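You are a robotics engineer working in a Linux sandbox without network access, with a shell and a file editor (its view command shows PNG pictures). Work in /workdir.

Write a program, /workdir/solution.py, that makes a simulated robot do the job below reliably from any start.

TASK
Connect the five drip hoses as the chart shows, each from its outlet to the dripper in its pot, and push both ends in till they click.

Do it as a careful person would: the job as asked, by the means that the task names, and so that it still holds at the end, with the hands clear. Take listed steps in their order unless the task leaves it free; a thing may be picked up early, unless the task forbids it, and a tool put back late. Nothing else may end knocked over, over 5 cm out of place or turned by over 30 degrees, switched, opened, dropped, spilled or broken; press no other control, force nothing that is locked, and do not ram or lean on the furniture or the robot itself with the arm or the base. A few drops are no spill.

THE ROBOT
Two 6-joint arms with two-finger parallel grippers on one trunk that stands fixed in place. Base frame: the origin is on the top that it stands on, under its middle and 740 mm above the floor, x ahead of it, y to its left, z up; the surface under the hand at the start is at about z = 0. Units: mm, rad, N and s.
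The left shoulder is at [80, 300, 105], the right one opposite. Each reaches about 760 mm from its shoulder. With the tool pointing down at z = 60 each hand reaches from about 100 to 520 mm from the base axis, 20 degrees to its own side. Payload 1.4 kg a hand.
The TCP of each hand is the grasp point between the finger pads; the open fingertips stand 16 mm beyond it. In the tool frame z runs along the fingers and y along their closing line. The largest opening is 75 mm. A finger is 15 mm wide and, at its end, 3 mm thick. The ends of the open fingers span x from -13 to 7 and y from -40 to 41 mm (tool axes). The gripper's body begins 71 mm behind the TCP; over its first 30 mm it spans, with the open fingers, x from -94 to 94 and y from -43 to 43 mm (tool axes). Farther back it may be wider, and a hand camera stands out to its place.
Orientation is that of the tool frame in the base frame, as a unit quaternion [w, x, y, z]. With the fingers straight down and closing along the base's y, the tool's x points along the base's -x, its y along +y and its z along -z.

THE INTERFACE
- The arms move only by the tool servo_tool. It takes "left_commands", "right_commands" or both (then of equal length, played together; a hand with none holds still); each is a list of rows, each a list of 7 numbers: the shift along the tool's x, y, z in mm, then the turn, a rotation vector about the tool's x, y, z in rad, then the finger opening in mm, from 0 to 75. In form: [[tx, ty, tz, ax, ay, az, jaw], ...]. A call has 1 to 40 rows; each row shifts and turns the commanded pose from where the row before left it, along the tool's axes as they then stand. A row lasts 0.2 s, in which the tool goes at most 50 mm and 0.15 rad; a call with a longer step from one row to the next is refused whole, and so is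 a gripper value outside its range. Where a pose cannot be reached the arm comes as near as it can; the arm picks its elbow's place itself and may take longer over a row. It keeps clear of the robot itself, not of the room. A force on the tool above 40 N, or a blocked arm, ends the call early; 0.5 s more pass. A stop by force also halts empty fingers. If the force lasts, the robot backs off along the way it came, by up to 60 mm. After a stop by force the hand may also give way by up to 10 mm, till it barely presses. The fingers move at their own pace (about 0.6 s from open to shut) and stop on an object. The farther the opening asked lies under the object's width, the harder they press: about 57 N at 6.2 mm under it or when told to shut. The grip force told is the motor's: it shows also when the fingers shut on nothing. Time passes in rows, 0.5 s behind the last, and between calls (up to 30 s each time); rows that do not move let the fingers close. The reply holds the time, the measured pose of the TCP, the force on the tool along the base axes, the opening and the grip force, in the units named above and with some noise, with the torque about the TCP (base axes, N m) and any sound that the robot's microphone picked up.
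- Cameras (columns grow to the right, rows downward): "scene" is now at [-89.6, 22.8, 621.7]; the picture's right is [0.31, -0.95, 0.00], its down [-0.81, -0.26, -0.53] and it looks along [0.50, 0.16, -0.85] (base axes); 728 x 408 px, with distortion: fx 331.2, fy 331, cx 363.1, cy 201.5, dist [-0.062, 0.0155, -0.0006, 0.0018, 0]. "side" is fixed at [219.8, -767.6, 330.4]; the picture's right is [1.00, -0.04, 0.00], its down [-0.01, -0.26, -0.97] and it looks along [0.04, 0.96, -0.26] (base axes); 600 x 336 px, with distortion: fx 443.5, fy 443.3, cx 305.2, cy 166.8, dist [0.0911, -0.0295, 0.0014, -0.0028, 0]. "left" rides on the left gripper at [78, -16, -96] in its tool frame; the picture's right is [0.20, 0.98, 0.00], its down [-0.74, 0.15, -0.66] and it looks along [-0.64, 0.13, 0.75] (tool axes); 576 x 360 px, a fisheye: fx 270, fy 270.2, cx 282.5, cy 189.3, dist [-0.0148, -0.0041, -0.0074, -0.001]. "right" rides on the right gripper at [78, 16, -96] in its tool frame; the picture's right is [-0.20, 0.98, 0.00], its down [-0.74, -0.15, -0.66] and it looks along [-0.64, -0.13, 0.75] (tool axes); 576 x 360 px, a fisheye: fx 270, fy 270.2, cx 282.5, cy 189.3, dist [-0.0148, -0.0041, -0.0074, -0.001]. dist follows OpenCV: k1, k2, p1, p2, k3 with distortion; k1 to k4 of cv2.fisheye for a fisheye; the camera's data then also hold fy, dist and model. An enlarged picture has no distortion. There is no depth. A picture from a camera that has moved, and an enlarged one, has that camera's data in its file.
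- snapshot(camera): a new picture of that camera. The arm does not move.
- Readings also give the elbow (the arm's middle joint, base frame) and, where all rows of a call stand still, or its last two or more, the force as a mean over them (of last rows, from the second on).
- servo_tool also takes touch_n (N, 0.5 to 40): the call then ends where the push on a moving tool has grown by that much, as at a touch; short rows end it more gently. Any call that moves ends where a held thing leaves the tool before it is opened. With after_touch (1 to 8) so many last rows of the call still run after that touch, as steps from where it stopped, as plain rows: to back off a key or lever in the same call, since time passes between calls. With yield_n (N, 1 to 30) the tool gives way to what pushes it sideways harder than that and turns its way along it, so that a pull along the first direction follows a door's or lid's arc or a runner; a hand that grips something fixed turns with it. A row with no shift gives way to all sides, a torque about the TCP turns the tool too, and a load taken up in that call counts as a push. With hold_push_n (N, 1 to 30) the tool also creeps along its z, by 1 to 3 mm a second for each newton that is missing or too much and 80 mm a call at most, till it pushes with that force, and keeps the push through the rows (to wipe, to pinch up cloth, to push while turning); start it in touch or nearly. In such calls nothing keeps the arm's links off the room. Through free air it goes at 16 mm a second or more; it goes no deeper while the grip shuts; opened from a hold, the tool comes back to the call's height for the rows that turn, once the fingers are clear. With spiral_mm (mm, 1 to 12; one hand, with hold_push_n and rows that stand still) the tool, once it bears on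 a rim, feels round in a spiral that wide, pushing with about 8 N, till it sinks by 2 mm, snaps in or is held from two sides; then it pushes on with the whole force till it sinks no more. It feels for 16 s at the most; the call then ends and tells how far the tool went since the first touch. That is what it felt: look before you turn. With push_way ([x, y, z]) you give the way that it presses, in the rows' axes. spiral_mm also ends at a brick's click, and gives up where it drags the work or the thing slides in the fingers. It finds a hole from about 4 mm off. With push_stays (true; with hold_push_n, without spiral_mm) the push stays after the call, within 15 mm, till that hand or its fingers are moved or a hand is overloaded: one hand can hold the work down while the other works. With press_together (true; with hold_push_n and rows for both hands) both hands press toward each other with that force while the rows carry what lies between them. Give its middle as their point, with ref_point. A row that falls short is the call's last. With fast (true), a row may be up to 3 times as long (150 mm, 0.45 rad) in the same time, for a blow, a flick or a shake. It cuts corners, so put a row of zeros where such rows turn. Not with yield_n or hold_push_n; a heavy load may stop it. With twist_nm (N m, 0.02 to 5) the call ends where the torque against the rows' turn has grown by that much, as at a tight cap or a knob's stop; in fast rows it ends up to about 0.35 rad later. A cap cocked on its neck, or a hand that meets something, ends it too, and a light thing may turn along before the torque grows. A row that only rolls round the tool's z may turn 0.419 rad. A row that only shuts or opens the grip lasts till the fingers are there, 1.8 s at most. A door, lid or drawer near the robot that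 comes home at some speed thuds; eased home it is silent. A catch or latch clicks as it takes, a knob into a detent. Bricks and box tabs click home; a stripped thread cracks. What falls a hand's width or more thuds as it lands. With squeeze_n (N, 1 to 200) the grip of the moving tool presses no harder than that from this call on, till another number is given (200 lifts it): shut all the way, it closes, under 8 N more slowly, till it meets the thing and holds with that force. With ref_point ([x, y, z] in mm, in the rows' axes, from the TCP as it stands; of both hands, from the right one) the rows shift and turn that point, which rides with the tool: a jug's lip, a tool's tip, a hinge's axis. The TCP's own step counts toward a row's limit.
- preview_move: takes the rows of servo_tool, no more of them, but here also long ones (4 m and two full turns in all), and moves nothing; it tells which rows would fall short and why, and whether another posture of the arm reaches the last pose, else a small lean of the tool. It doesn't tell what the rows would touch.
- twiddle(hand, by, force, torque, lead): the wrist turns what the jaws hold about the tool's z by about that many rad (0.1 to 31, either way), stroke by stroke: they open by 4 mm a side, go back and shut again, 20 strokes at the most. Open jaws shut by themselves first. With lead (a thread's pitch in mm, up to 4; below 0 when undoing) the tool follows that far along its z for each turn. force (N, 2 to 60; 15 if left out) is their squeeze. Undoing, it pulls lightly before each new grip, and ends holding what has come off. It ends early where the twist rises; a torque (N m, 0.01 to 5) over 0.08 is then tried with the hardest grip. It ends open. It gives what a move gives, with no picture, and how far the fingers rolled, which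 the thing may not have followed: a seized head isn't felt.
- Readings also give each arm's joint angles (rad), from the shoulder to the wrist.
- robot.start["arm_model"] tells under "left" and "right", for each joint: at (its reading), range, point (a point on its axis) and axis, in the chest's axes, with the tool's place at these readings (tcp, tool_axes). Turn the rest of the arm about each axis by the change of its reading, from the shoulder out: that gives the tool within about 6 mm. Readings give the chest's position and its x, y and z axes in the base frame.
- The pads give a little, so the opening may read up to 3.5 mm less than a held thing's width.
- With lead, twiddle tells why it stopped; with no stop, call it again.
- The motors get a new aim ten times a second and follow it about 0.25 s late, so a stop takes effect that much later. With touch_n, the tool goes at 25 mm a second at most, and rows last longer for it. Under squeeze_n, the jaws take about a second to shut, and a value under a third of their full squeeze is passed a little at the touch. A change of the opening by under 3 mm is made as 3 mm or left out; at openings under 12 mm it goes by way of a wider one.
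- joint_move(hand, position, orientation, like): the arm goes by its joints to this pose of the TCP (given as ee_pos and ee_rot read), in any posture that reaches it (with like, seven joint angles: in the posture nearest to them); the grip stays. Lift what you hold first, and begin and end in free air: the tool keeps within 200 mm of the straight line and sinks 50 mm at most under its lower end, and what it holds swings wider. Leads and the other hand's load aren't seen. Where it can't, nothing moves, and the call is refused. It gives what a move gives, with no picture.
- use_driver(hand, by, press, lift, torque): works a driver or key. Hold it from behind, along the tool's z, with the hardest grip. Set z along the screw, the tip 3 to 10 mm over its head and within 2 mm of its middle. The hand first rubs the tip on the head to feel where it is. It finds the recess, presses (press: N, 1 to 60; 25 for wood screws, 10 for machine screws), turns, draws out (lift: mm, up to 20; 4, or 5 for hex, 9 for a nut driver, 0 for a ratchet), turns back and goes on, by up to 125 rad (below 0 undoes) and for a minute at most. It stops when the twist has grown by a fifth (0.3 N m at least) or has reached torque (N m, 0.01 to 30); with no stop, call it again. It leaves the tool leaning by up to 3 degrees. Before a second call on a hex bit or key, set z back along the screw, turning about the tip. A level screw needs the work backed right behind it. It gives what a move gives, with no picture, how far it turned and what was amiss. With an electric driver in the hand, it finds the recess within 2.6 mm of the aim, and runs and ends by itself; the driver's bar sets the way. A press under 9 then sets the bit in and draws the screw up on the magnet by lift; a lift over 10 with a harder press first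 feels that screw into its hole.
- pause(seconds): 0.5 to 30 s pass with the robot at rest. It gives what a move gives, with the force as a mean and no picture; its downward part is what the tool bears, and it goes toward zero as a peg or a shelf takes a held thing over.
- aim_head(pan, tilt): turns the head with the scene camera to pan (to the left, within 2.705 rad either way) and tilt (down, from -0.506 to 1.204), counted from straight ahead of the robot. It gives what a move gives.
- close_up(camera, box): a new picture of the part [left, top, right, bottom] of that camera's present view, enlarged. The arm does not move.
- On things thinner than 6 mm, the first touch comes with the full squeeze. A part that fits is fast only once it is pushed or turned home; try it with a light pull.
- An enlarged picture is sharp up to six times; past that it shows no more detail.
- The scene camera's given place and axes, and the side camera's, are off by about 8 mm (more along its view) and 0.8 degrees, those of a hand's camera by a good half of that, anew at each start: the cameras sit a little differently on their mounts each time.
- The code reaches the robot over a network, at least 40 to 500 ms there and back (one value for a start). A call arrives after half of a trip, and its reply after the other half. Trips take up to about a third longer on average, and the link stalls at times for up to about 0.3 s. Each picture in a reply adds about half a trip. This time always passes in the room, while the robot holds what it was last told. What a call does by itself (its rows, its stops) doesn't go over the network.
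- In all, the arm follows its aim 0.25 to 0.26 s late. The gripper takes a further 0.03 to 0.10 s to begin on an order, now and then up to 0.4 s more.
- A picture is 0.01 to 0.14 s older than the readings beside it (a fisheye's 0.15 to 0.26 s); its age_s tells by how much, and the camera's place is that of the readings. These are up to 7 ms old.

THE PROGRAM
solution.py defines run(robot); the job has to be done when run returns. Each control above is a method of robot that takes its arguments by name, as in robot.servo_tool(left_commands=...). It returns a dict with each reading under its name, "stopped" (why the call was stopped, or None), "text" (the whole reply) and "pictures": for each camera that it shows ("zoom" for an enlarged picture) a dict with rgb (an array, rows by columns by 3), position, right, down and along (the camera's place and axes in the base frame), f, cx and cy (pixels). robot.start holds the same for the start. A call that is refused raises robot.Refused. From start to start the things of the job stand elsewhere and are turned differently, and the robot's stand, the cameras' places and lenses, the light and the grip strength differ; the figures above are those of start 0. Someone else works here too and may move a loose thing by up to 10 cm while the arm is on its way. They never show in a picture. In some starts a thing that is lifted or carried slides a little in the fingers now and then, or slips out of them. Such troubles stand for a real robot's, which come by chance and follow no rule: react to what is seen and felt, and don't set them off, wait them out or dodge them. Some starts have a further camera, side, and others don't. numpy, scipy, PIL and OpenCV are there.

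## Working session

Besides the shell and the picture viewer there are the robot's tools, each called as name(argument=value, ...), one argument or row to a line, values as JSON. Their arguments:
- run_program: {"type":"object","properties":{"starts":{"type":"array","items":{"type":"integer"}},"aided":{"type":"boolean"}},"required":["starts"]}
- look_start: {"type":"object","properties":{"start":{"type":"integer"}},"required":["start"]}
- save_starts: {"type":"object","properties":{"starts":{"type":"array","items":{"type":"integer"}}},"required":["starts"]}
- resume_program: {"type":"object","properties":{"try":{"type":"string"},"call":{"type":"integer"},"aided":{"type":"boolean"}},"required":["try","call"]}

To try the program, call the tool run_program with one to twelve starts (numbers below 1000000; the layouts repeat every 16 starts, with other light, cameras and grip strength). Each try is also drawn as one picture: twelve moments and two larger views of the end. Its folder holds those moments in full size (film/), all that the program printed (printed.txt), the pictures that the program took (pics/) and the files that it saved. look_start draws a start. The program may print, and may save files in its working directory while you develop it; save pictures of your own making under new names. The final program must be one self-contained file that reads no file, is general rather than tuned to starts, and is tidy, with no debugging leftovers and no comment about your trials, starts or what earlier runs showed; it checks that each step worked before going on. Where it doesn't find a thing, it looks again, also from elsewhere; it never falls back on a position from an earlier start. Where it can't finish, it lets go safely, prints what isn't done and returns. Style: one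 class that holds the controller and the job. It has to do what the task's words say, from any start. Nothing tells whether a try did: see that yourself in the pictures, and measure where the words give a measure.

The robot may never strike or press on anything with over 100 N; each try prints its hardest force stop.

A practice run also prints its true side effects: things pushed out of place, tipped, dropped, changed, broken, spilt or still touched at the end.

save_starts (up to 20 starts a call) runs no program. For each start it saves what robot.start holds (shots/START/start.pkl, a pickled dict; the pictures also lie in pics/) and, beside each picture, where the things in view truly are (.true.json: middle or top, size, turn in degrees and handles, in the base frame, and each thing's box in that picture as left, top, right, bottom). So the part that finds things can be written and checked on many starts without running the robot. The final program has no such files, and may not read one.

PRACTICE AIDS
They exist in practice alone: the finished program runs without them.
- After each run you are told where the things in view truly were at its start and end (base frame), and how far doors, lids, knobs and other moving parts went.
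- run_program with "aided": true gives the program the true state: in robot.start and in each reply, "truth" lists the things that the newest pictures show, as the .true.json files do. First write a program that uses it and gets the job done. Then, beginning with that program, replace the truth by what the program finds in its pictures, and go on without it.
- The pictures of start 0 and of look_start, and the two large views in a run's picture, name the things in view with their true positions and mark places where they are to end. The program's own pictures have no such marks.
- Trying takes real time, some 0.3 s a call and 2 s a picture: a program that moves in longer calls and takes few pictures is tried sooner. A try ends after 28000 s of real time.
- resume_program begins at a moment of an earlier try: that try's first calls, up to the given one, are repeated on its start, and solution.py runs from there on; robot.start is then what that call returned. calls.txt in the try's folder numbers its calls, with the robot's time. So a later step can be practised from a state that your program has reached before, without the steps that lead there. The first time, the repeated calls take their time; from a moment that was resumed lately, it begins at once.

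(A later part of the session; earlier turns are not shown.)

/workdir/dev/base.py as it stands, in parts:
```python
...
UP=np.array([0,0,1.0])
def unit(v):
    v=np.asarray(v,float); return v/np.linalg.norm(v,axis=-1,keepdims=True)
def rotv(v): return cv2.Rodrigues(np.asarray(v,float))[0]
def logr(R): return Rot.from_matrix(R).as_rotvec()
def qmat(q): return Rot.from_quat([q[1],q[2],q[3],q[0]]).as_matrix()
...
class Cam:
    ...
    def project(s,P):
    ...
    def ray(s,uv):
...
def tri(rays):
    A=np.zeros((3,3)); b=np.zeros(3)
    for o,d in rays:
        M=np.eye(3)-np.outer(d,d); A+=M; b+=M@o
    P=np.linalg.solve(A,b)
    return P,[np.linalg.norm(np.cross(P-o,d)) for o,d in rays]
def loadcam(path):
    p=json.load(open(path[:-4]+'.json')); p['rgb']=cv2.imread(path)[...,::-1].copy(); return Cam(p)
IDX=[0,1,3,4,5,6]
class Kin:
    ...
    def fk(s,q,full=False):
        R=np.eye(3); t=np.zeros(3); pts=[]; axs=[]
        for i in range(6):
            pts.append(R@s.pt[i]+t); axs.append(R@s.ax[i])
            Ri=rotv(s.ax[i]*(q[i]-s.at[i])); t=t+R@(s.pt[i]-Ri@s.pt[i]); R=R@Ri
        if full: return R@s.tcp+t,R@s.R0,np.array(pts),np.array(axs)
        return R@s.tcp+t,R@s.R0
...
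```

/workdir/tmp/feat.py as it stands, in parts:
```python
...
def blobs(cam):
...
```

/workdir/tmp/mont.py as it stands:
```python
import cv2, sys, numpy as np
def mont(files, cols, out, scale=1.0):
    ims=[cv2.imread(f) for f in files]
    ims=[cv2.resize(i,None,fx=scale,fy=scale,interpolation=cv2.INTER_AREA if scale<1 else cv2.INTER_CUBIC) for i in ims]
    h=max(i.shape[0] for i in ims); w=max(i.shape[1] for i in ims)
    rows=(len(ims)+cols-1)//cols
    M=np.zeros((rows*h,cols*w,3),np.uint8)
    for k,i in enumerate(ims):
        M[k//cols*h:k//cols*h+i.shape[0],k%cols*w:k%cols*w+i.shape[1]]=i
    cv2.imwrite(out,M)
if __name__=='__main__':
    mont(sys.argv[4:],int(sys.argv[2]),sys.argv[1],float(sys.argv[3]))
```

View /workdir/tmp/a.png

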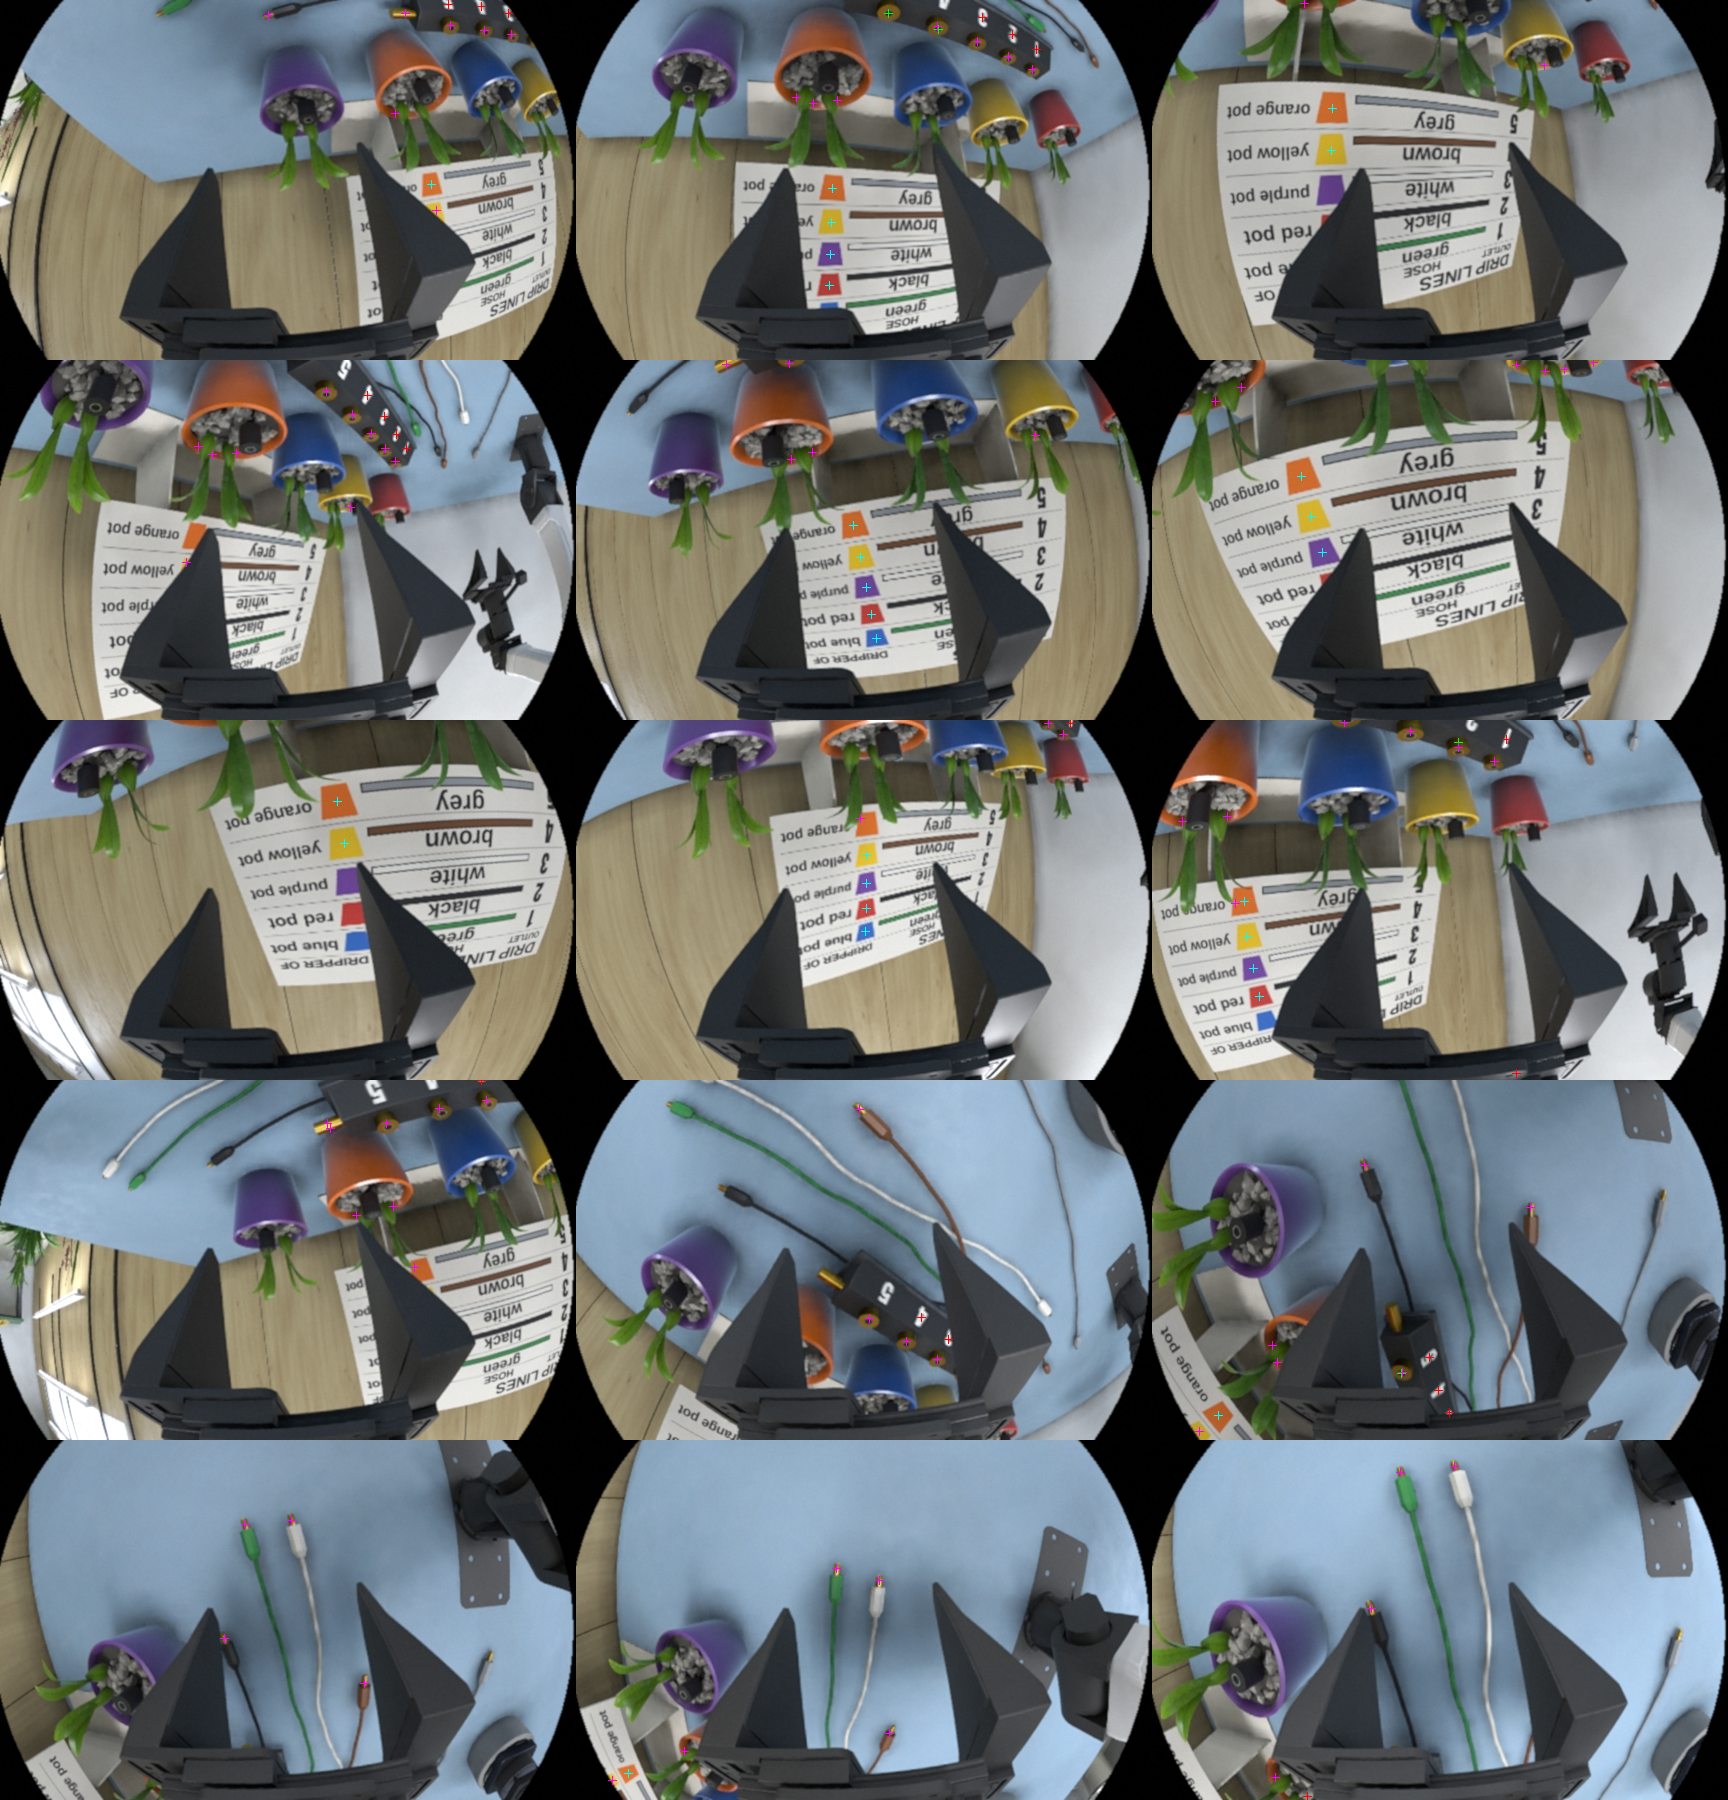

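```bash
cd /workdir && cat > tmp/ba.py <<'EOF'
import sys; sys.path.insert(0,'/workdir/tmp')
from feat import *
from scipy.optimize import least_squares
import copy
def load(s):
    d=f'runs/015_start{s}/'; L,S=pickle.load(open(d+'cal.pkl','rb'))
    fs=[f for f in sorted(glob.glob(d+'pics/*.png')) if '/000_' not in f and ('left' in f or 'right' in f)]
    kin={h:Kin(S['arm_model'][h],np.array(S['chest position'])) for h in('left','right')}
    V=[]; T={}
    for (h,p,r),f in zip(L,fs):
        c=loadcam(f); pose=(np.array(r[h+'_ee_pos']),qmat(r[h+'_ee_rot']))
        V.append(dict(h=h,cam=c,q=np.array(r[h+'_joint angles'])[IDX],pose=pose,B=blobs(c),f=f))
        for t in r['truth']: T[(t['name'],tuple(t['centre']))]=t
    LM=[]
    m=[t for (n,_),t in T.items() if n=='drip manifold'][0]; c=np.array(m['centre']); a=np.radians(m['yaw']); u=np.array([np.cos(a),np.sin(a),0]); w=np.cross(UP,u)
    for i in range(5):
        LM.append(('digit',c*[1,1,0]+u*(-111+50*i)-w*13+UP*20,8)); LM.append(('pin',c*[1,1,0]+u*(-111+50*i)+w*9+UP*40,6))
    for (n,_),t in T.items():
        if n.endswith('connector'):
            hs=[x for (nn,_),x in T.items() if nn==n.split()[0]+' drip hose'][0]; cc=np.array(t['centre']); e=min(hs['corners'],key=lambda k:np.linalg.norm(k-cc))
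            dd=unit((cc-e)*[1,1,0]); a=np.radians(t['yaw']); cand=[np.array([np.cos(a+k*np.pi/2),np.sin(a+k*np.pi/2),0]) for k in range(4)]; dd=max(cand,key=lambda v:v@dd)
            LM.append(('pin',cc+dd*13.5,0.7))
    for name in('blue','red','purple','yellow','orange'):
        R=[(v['cam'].pos,v['cam'].ray(p)) for v in V for n,p in v['B'] if n==name]
        if len(R)>3:
            P,e=tri(R); R=[r for r,x in zip(R,e) if x<60]; LM.append((name,tri(R)[0],50))
    return V,LM,kin,m
def gtorque(k,q):
    p,R,pts,axs=k.fk(q,True)
    com=[(pts[1]+pts[2])/2,(pts[2]+pts[3])/2,pts[4],p+R@np.array([-30,0,-100.])]; M=[1.2,1.0,0.5,0.8]; j0=[1,2,3,5]
    return np.array([sum(axs[i]@np.cross((c-pts[i])/1000,[0,0,-9.81*m]) for c,m,j in zip(com,M,j0) if j>=i) for i in range(6)])
def corrected(v,k,x):
    if 'fk0' not in v: v['fk0']=k.fk(v['q']); v['g']=gtorque(k,v['q'])
    p0,R0=v['fk0']; p1,R1=k.fk(v['q']+x[:6]+x[12:18]*v['g'])
    c=copy.copy(v['cam']); t=R0.T@(c.pos-p0)+x[6:9]; Rm=R0.T@c.R@rotv(x[9:12])
    c.pos=p1+R1@t; c.R=R1@Rm; return c,p1-p0,logr(R1@R0.T)
SIG=np.r_[[.03]*6,[4]*3,[.01]*3,[.001,.004,.004,.03,.03,.03]]
def fit(s):
    V,LM,kin,m=load(s); P0=np.array([l[1] for l in LM]); sg=np.array([l[2] for l in LM])[:,None]
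    x=np.r_[np.zeros(36),P0.ravel()]; off={'left':0,'right':18}
    for it,gate in enumerate((0,14,8,5,3,3)):
        obs=[]; P=x[36:].reshape(-1,3)
        for v in V:
            c=corrected(v,kin[v['h']],x[off[v['h']]:][:18])[0]; U=c.project(P); 
            if not v['B']: obs.append(([],np.zeros((0,2)))); continue
            B=np.array([b for _,b in v['B']]); same=np.array([[n==l[0] for n,_ in v['B']] for l in LM])
            D=B[None]-U[:,None]; sh=np.zeros(2)
            if gate==0:
                cand=D[same&(np.linalg.norm(D,axis=-1)<35)]
                if len(cand): sh=max(cand,key=lambda d:np.sum((np.exp(-np.sum((D-d)**2,-1)/72)*same).max(1))-np.linalg.norm(d)/40)
            E=np.linalg.norm(D-sh,axis=-1)+1e3*~same; j=E.argmin(1); i=np.nonzero(E.min(1)<(gate or 8))[0]
            obs.append((i,B[j[i]]))
        def res(x):
            P=x[36:].reshape(-1,3); r=[x[:18]/SIG,x[18:36]/SIG,((P-P0)/sg).ravel()]
            for v,(i,b) in zip(V,obs):
                if len(i):
                    e=(corrected(v,kin[v['h']],x[off[v['h']]:][:18])[0].project(P[i])-b).ravel(); r.append(np.sign(e)*np.sqrt(4*np.log1p(e*e/4)))
            return np.concatenate(r)
        o=least_squares(res,x,x_scale=np.r_[SIG,SIG,np.ones(len(P0)*3)*3],max_nfev=12); x=o.x
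    e=o.fun[36+P0.size:]; print('start',s,'n',len(e)//2,'rms',e.std().round(2))
    for h in off:
        y=x[off[h]:][:18]; print(h,'dq',np.degrees(y[:6]),'mount',y[6:9],np.degrees(y[9:12]),'sag',y[12:]*1000)
        for v in [v for v in V if v['h']==h][::3]:
            c,dp,dr=corrected(v,kin[h],y); print('   ',v['pose'][0],'dp',dp,'dr',np.degrees(dr),'g',v['g'])
    P=x[36:].reshape(-1,3); a=np.radians(m['yaw']); u=np.array([np.cos(a),np.sin(a),0]); Rm=np.array([u,np.cross(UP,u),UP])
    print(((P[:10]-np.array(m['centre'])*[1,1,0])@Rm.T).reshape(5,6)); print(P[-5:])
    pickle.dump(x,open(f'tmp/ba{s}.pkl','wb'))
if __name__=='__main__':
    for s in sys.argv[1:]: fit(int(s))
EOF
(python3 tmp/ba.py 0 1 > tmp/o1.txt &  python3 tmp/ba.py 2 19 > tmp/o2.txt; wait); cat tmp/o1.txt tmp/o2.txt
```

```text
start 0 n 202 rms 0.74
left dq [-0.73  0.17 -0.58  0.17 -1.86 -3.11] mount [ 3.87  6.59 -3.95] [-0.32 -0.5  -0.38] sag [ 0.    0.88  1.   13.75 30.21 -0.68]
    [297.6 199.8 200.9] dp [-2.27  0.84 -0.82] dr [-0.04  1.37 -2.86] g [ 0.    3.22  4.9   0.65 -0.05 -0.  ]
    [333.4  97.2 181.2] dp [-0.09  1.8  -1.23] dr [ 0.31 -0.16 -2.66] g [0.   4.23 5.36 0.93 0.1  0.  ]
    [401.8  55.6 188.7] dp [-0.33  2.17 -6.45] dr [ 2.47  2.48 -2.35] g [ 0.    6.03  5.44  0.99 -0.26  0.  ]
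    [259.3  99.8 153.8] dp [-3.52  1.44 -2.43] dr [ 0.85  2.73 -2.19] g [ 0.    4.34  4.81  0.37 -0.2   0.  ]
    [250.5 247.7 118.3] dp [-0.02 -2.69 -3.37] dr [-1.74  2.64 -1.46] g [ 0.    4.22  4.07 -0.3  -0.23 -0.  ]
    [222.8 199.5 119.6] dp [ 0.08 -0.56  0.91] dr [-1.8   0.88 -2.23] g [ 0.    3.76  4.43 -0.02  0.06  0.  ]
right dq [-0.4   1.87 -0.37  0.99  0.03 -1.57] mount [ 0.71  0.82 -3.34] [0.13 1.   0.67] sag [  0.     0.2   -1.13   8.74 -17.4   -1.81]
    [ 301.1 -201.9  199.3] dp [ 0.39 -3.28 -5.63] dr [-1.75  2.29  1.01] g [ 0.    3.29  4.91  0.66 -0.04 -0.  ]
    [330.1 -99.3 177.6] dp [ 1.61 -2.77 -8.68] dr [-1.78  1.47  0.86] g [0.   4.15 5.35 0.93 0.1  0.  ]
    [400.  -54.5 187.1] dp [  2.06  -3.93 -10.82] dr [-3.58  1.78  0.17] g [ 0.    6.    5.44  0.99 -0.26  0.  ]
    [257.3 -98.3 154.7] dp [ 1.16 -3.46 -5.44] dr [-2.96  1.46  0.87] g [ 0.    4.31  4.81  0.37 -0.2   0.  ]
    [ 250.  -246.8  119.9] dp [ 2.34 -1.55 -1.95] dr [-1.53  2.14  1.09] g [ 0.    4.24  4.07 -0.31 -0.23 -0.  ]
    [ 222.3 -200.3  119.3] dp [ 0.07 -2.56 -2.36] dr [-0.75  2.07  1.16] g [ 0.    3.77  4.42 -0.03  0.06  0.  ]
[[-106.34  -15.14   19.15 -110.12    7.6    36.1 ]
 [ -58.05  -14.34   18.3   -59.21    7.48   37.32]
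 [  -7.91  -14.17   18.71   -8.53    8.2    36.9 ]
 [  40.63  -13.51   18.02   41.78    8.05   37.34]
 [  89.73  -13.35   18.53   92.12    8.35   37.31]]
[[633.7  -18.08 296.17]
 [618.51 -17.96 256.2 ]
 [599.13 -17.61 214.79]
 [584.49 -17.76 175.11]
 [566.29 -17.08 135.68]]
start 1 n 238 rms 0.84
left dq [ 0.33  2.88 -1.56  2.26  1.87 -4.62] mount [ 3.5  10.81 -7.57] [-0.29 -0.33 -0.28] sag [  0.    -2.09   0.86   4.76 -21.3   -4.15]
    [297.8 201.2 200. ] dp [-0.32  8.32 -5.06] dr [ 5.02  2.58 -3.87] g [ 0.    3.2   4.91  0.66 -0.04 -0.  ]
    [331.1  99.3 179. ] dp [  2.91   5.44 -10.33] dr [ 4.51 -0.09 -2.99] g [0.   4.16 5.35 0.93 0.1  0.  ]
    [401.   54.4 188.3] dp [-0.3   7.2  -7.58] dr [ 7.67  1.62 -1.09] g [ 0.    6.02  5.44  0.99 -0.26  0.  ]
    [256.6  97.3 155.1] dp [ 1.19  7.96 -2.47] dr [ 6.42  1.1  -3.89] g [ 0.    4.35  4.8   0.37 -0.19  0.  ]
    [248.7 247.5 119.4] dp [6.82 2.93 3.6 ] dr [ 3.55  3.17 -5.15] g [ 0.    4.2   4.07 -0.3  -0.23 -0.  ]
    [220.5 200.  119.6] dp [-0.71  8.56 -0.55] dr [ 2.56  2.44 -5.12] g [ 0.    3.72  4.42 -0.03  0.06  0.  ]
right dq [-0.12  1.66 -2.07  2.29  0.44 -3.31] mount [-2.25 -6.16  2.38] [0.34 0.54 0.36] sag [ 0.   -0.7   3.34  6.14 12.   -1.7 ]
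    [ 299.6 -198.4  198. ] dp [-3.56 -6.24 -2.65] dr [-2.95  2.49  2.76] g [ 0.    3.25  4.92  0.66 -0.04 -0.  ]
    [330.  -98.9 180.7] dp [-0.51 -5.37 -6.59] dr [-2.93  0.64  2.19] g [0.   4.14 5.35 0.93 0.1  0.  ]
    [399.3 -54.6 187.8] dp [-1.38 -6.05 -7.38] dr [-5.33  2.27  1.3 ] g [ 0.    6.    5.43  0.98 -0.26  0.  ]
    [257.5 -98.3 154.7] dp [-2.05 -7.04 -1.4 ] dr [-4.2   1.96  2.58] g [ 0.    4.35  4.8   0.37 -0.2   0.  ]
    [ 247.1 -247.3  120.5] dp [ 1.99 -1.89  3.37] dr [-1.7   3.08  2.95] g [ 0.    4.16  4.07 -0.31 -0.23 -0.  ]
    [ 222.6 -199.6  120.2] dp [-2.45 -5.72  2.03] dr [-1.19  2.2   3.22] g [ 0.    3.75  4.43 -0.02  0.06  0.  ]
[[-110.79  -13.27   18.17 -112.68    8.05   37.21]
 [ -60.82  -13.04   17.19  -61.58    7.5    36.57]
 [ -10.    -12.93   16.37   -9.94    7.47   35.49]
 [  40.23  -13.24   16.53   41.54    7.78   35.77]
 [  90.59  -13.25   16.65   93.34    8.24   36.27]]
[[ 674.34 -111.89  297.04]
 [ 658.88 -111.8   256.47]
 [ 643.62 -111.38  216.42]
 [ 628.1  -110.77  176.35]
 [ 610.05 -109.43  137.1 ]]
start 2 n 161 rms 0.76
left dq [-0.76  2.43 -0.88  0.9   0.77 -3.02] mount [-4.72  4.91  1.21] [-0.33 -0.32 -0.02] sag [  0.    -1.38   0.69   8.84 -23.04  -1.65]
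    [299.6 199.  199.2] dp [ 2.61  7.58 -6.38] dr [ 3.07  2.16 -1.69] g [ 0.    3.26  4.91  0.66 -0.04 -0.  ]
    [331.3  99.  179.3] dp [  5.4    6.5  -10.15] dr [ 2.83  0.53 -1.23] g [0.   4.15 5.35 0.93 0.09 0.  ]
    [400.6  54.  188.3] dp [ 4.21  9.06 -9.79] dr [5.2  1.56 0.06] g [ 0.    6.02  5.44  0.99 -0.26 -0.  ]
    [257.4  99.8 153.8] dp [ 4.16  6.65 -5.14] dr [ 4.2   1.19 -1.6 ] g [ 0.    4.31  4.8   0.36 -0.2   0.  ]
    [249.2 248.2 119.8] dp [ 5.93  3.63 -1.25] dr [ 2.08  2.29 -2.28] g [ 0.    4.17  4.08 -0.3  -0.23 -0.  ]
    [221.9 199.6 120.3] dp [ 2.15  6.33 -3.15] dr [ 1.29  1.88 -2.3 ] g [ 0.    3.74  4.43 -0.02  0.06  0.  ]
right dq [ 1.45 -1.37  1.53 -1.54  1.45 -0.92] mount [0.35 1.82 0.08] [-0.13 -0.03 -0.33] sag [ 0.    2.48 -4.25 13.93 44.06 -1.19]
    [ 300.4 -199.2  198.4] dp [0.58 2.62 3.43] dr [-0.8  -1.97  1.74] g [ 0.    3.26  4.92  0.66 -0.05 -0.  ]
    [331.4 -98.  180.4] dp [-0.51  3.32  3.68] dr [-0.75 -2.36  1.14] g [0.   4.16 5.35 0.93 0.09 0.  ]
    [400.6 -53.8 188.7] dp [-5.18  6.6   4.73] dr [-0.33 -0.99  1.33] g [ 0.    6.03  5.44  0.99 -0.26  0.  ]
    [ 258.8 -100.1  154.1] dp [-1.56  5.39  3.16] dr [ 0.38 -1.5   2.05] g [ 0.    4.32  4.81  0.37 -0.2   0.  ]
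    [ 250.8 -245.6  120. ] dp [ 3.84  5.97 -0.9 ] dr [ 0.69 -1.68  2.53] g [ 0.    4.26  4.08 -0.3  -0.23 -0.  ]
    [ 221.2 -200.   119.4] dp [ 3.3   1.08 -1.17] dr [-0.54 -2.43  2.48] g [ 0.    3.75  4.42 -0.03  0.06  0.  ]
[[-108.45  -15.8    21.25 -109.53    4.13   38.12]
 [ -60.31  -15.12   21.72  -60.91    6.24   39.32]
 [  -9.52  -15.52   23.01   -9.73    6.77   40.71]
 [  39.74  -14.91   23.8    40.55    7.85   41.96]
 [  88.68  -15.14   24.93   90.42    7.77   43.71]]
[[581.32 -12.74 293.85]
 [565.6  -13.25 254.44]
 [550.52 -13.78 214.92]
 [534.4  -14.29 175.47]
 [519.28 -14.65 136.68]]
start 19 n 278 rms 0.65
left dq [-0.18 -0.25  0.85 -1.17 -0.46 -0.06] mount [-0.65 -0.39  3.  ] [-0.27  0.46  0.42] sag [ 0.    1.21 -1.42  9.73 20.46 -2.35]
    [300.2 200.6 198. ] dp [ 1.53 -1.41 -1.55] dr [-0.56 -0.14 -0.07] g [ 0.    3.28  4.92  0.65 -0.04 -0.  ]
    [333.4  98.  178.9] dp [ 1.04 -0.48 -1.44] dr [-0.32 -0.06 -0.07] g [0.   4.21 5.36 0.93 0.1  0.  ]
    [402.1  54.2 188.5] dp [ 0.56 -1.33 -3.55] dr [-0.33  0.41 -0.37] g [ 0.    6.02  5.45  1.   -0.25 -0.  ]
    [259.5 100.  154.9] dp [ 0.3  -2.39 -2.69] dr [-0.72  0.33  0.03] g [ 0.    4.32  4.81  0.37 -0.2   0.  ]
    [249.4 246.4 119.2] dp [ 0.65 -2.26 -4.68] dr [-1.03 -0.11  0.34] g [ 0.    4.21  4.08 -0.3  -0.23 -0.  ]
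    [222.8 198.8 120. ] dp [ 2.33 -1.61 -2.71] dr [-0.64 -0.45  0.15] g [ 0.    3.76  4.43 -0.02  0.06  0.  ]
right dq [-0.02 -1.26  1.67 -1.91 -0.63  1.54] mount [ 5.38  4.71 -4.42] [-0.58 -0.29 -0.16] sag [-0.    2.73 -2.28  9.47 20.26 -1.89]
    [ 299.2 -199.2  198.2] dp [ 1.24  3.87 -0.68] dr [ 1.78 -0.85 -1.13] g [ 0.    3.22  4.93  0.67 -0.04 -0.  ]
    [332.8 -97.8 180.4] dp [-0.75  2.33  0.22] dr [ 1.4   0.19 -0.88] g [0.   4.17 5.36 0.94 0.1  0.  ]
    [399.6 -55.  187.8] dp [-0.21  3.75 -2.42] dr [ 2.34 -0.14 -0.11] g [ 0.    5.97  5.44  0.99 -0.26 -0.  ]
    [258.9 -99.8 154.3] dp [-0.06  4.65 -2.46] dr [ 2.33 -0.26 -1.16] g [ 0.    4.32  4.81  0.37 -0.2   0.  ]
    [ 248.9 -247.5  120.9] dp [-1.2   2.98 -5.96] dr [ 1.66 -1.23 -1.68] g [ 0.    4.15  4.09 -0.3  -0.23  0.  ]
    [ 223.1 -198.4  120.2] dp [ 2.11  3.86 -3.27] dr [ 1.04 -1.1  -1.59] g [ 0.    3.74  4.44 -0.01  0.06  0.  ]
[[-107.87  -11.32   17.77 -109.73    9.77   36.12]
 [ -59.09  -12.21   17.4   -59.71    9.16   34.99]
 [ -10.35  -12.65   18.11   -9.64    8.45   35.37]
 [  39.45  -11.87   17.41   39.98    8.35   36.28]
 [  87.55  -12.95   18.32   90.03    8.48   35.58]]
[[ 667.67 -209.02  287.87]
 [ 653.52 -208.98  249.26]
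 [ 638.55 -208.71  210.24]
 [ 624.31 -208.53  171.29]
 [ 605.62 -206.36  133.27]]
```

```bash
cd /workdir
for r in runs/00[6-9]* runs/01[0-4]*; do echo $r $(ls $r/pics | grep png | grep -v ^000 | sed 's/.png//' | tr '\n' ' '); done; cat runs/013_start0/solution.py | sed -n '/^def run/,$p'
```

```text
runs/006_start0
runs/007_start0 006_right 007_zoom 009_right 010_zoom 011_scene 013_right 014_zoom 015_scene
runs/008_start0 008_right 009_zoom 010_side 013_right 014_zoom 016_right 017_zoom 020_scene 021_side 023_right 024_zoom 026_right 027_zoom 028_scene 029_side
runs/009_start0 030_side 036_right 037_zoom 040_right 041_zoom 044_right 045_zoom 046_side
runs/010_start0
runs/011_start0
runs/012_start0 031_side 039_right 040_zoom 046_right 047_zoom 057_right 058_zoom 059_side
runs/013_start0 060_side 062_right 063_zoom 065_right 067_zoom 069_right 070_zoom 071_side 072_scene 074_right 075_zoom 077_right 078_zoom 079_side
runs/014_start0 082_side 093_right 094_zoom 095_side 099_right 101_zoom 103_right 105_side 106_zoom
def run(robot):
    g=resume(robot); h='right'; k=g.kin[h]; g.jaw[h]=0
    G=np.array([0.5,0,13.5]); p,R=g.pose(h); C=p+R@G; H=np.array([375,30,58.])
    g.go(h,p,R,jaw=26,still=3); print(conn(g.r,'brown',H)); g.zoom_at(h,C,45)
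    az=np.radians(30)
    for th in (45,28):
        R=plug_R(az,np.radians(th)); g.go(h,C-R@G,R,w=0.08,still=2); print(conn(g.r,'brown',H)); g.zoom_at(h,C,45)
    g.snap('side'); g.snap('scene')
    g.go(h,g.cmd[h][0],jaw=0,still=4); print(conn(g.r,'brown',H)); g.zoom_at(h,C,45)
    p,R=g.pose(h)
    for F in range(8,40,2):
        qt,_=k.ik(np.r_[p[:2],g.pose(h)[0][2]],R,g.q(h))
        J=k.jac(qt); f=np.array([0,0,-F]); tau=J.T@np.r_[f/1000,np.cross(R@G,f)/1000]
        g.qgo(h,[qt+tau/KP],still=2); print(F,g.pose(h)[0],g.r[h+'_wrist_force'],conn(g.r,'brown',H),(tau/KP)[1:5],notes(g.r))
        if notes(g.r): break
    print(list(g.r))
    g.zoom_at(h,C,45); g.snap('side')
```

```bash
cd /workdir && python3 tmp/mont.py tmp/a.png 3 1 runs/008_start0/pics/{008_right,013_right,023_right,009_zoom,014_zoom,024_zoom}.png runs/009_start0/pics/{037,041,045}_zoom.png runs/013_start0/pics/{063_zoom,070_zoom,078_zoom}.png; python3 tmp/mont.py tmp/b.png 2 1.2 runs/013_start0/pics/{060_side,071_side,072_scene}.png runs/014_start0/pics/105_side.png
```

```text
(no output)
```

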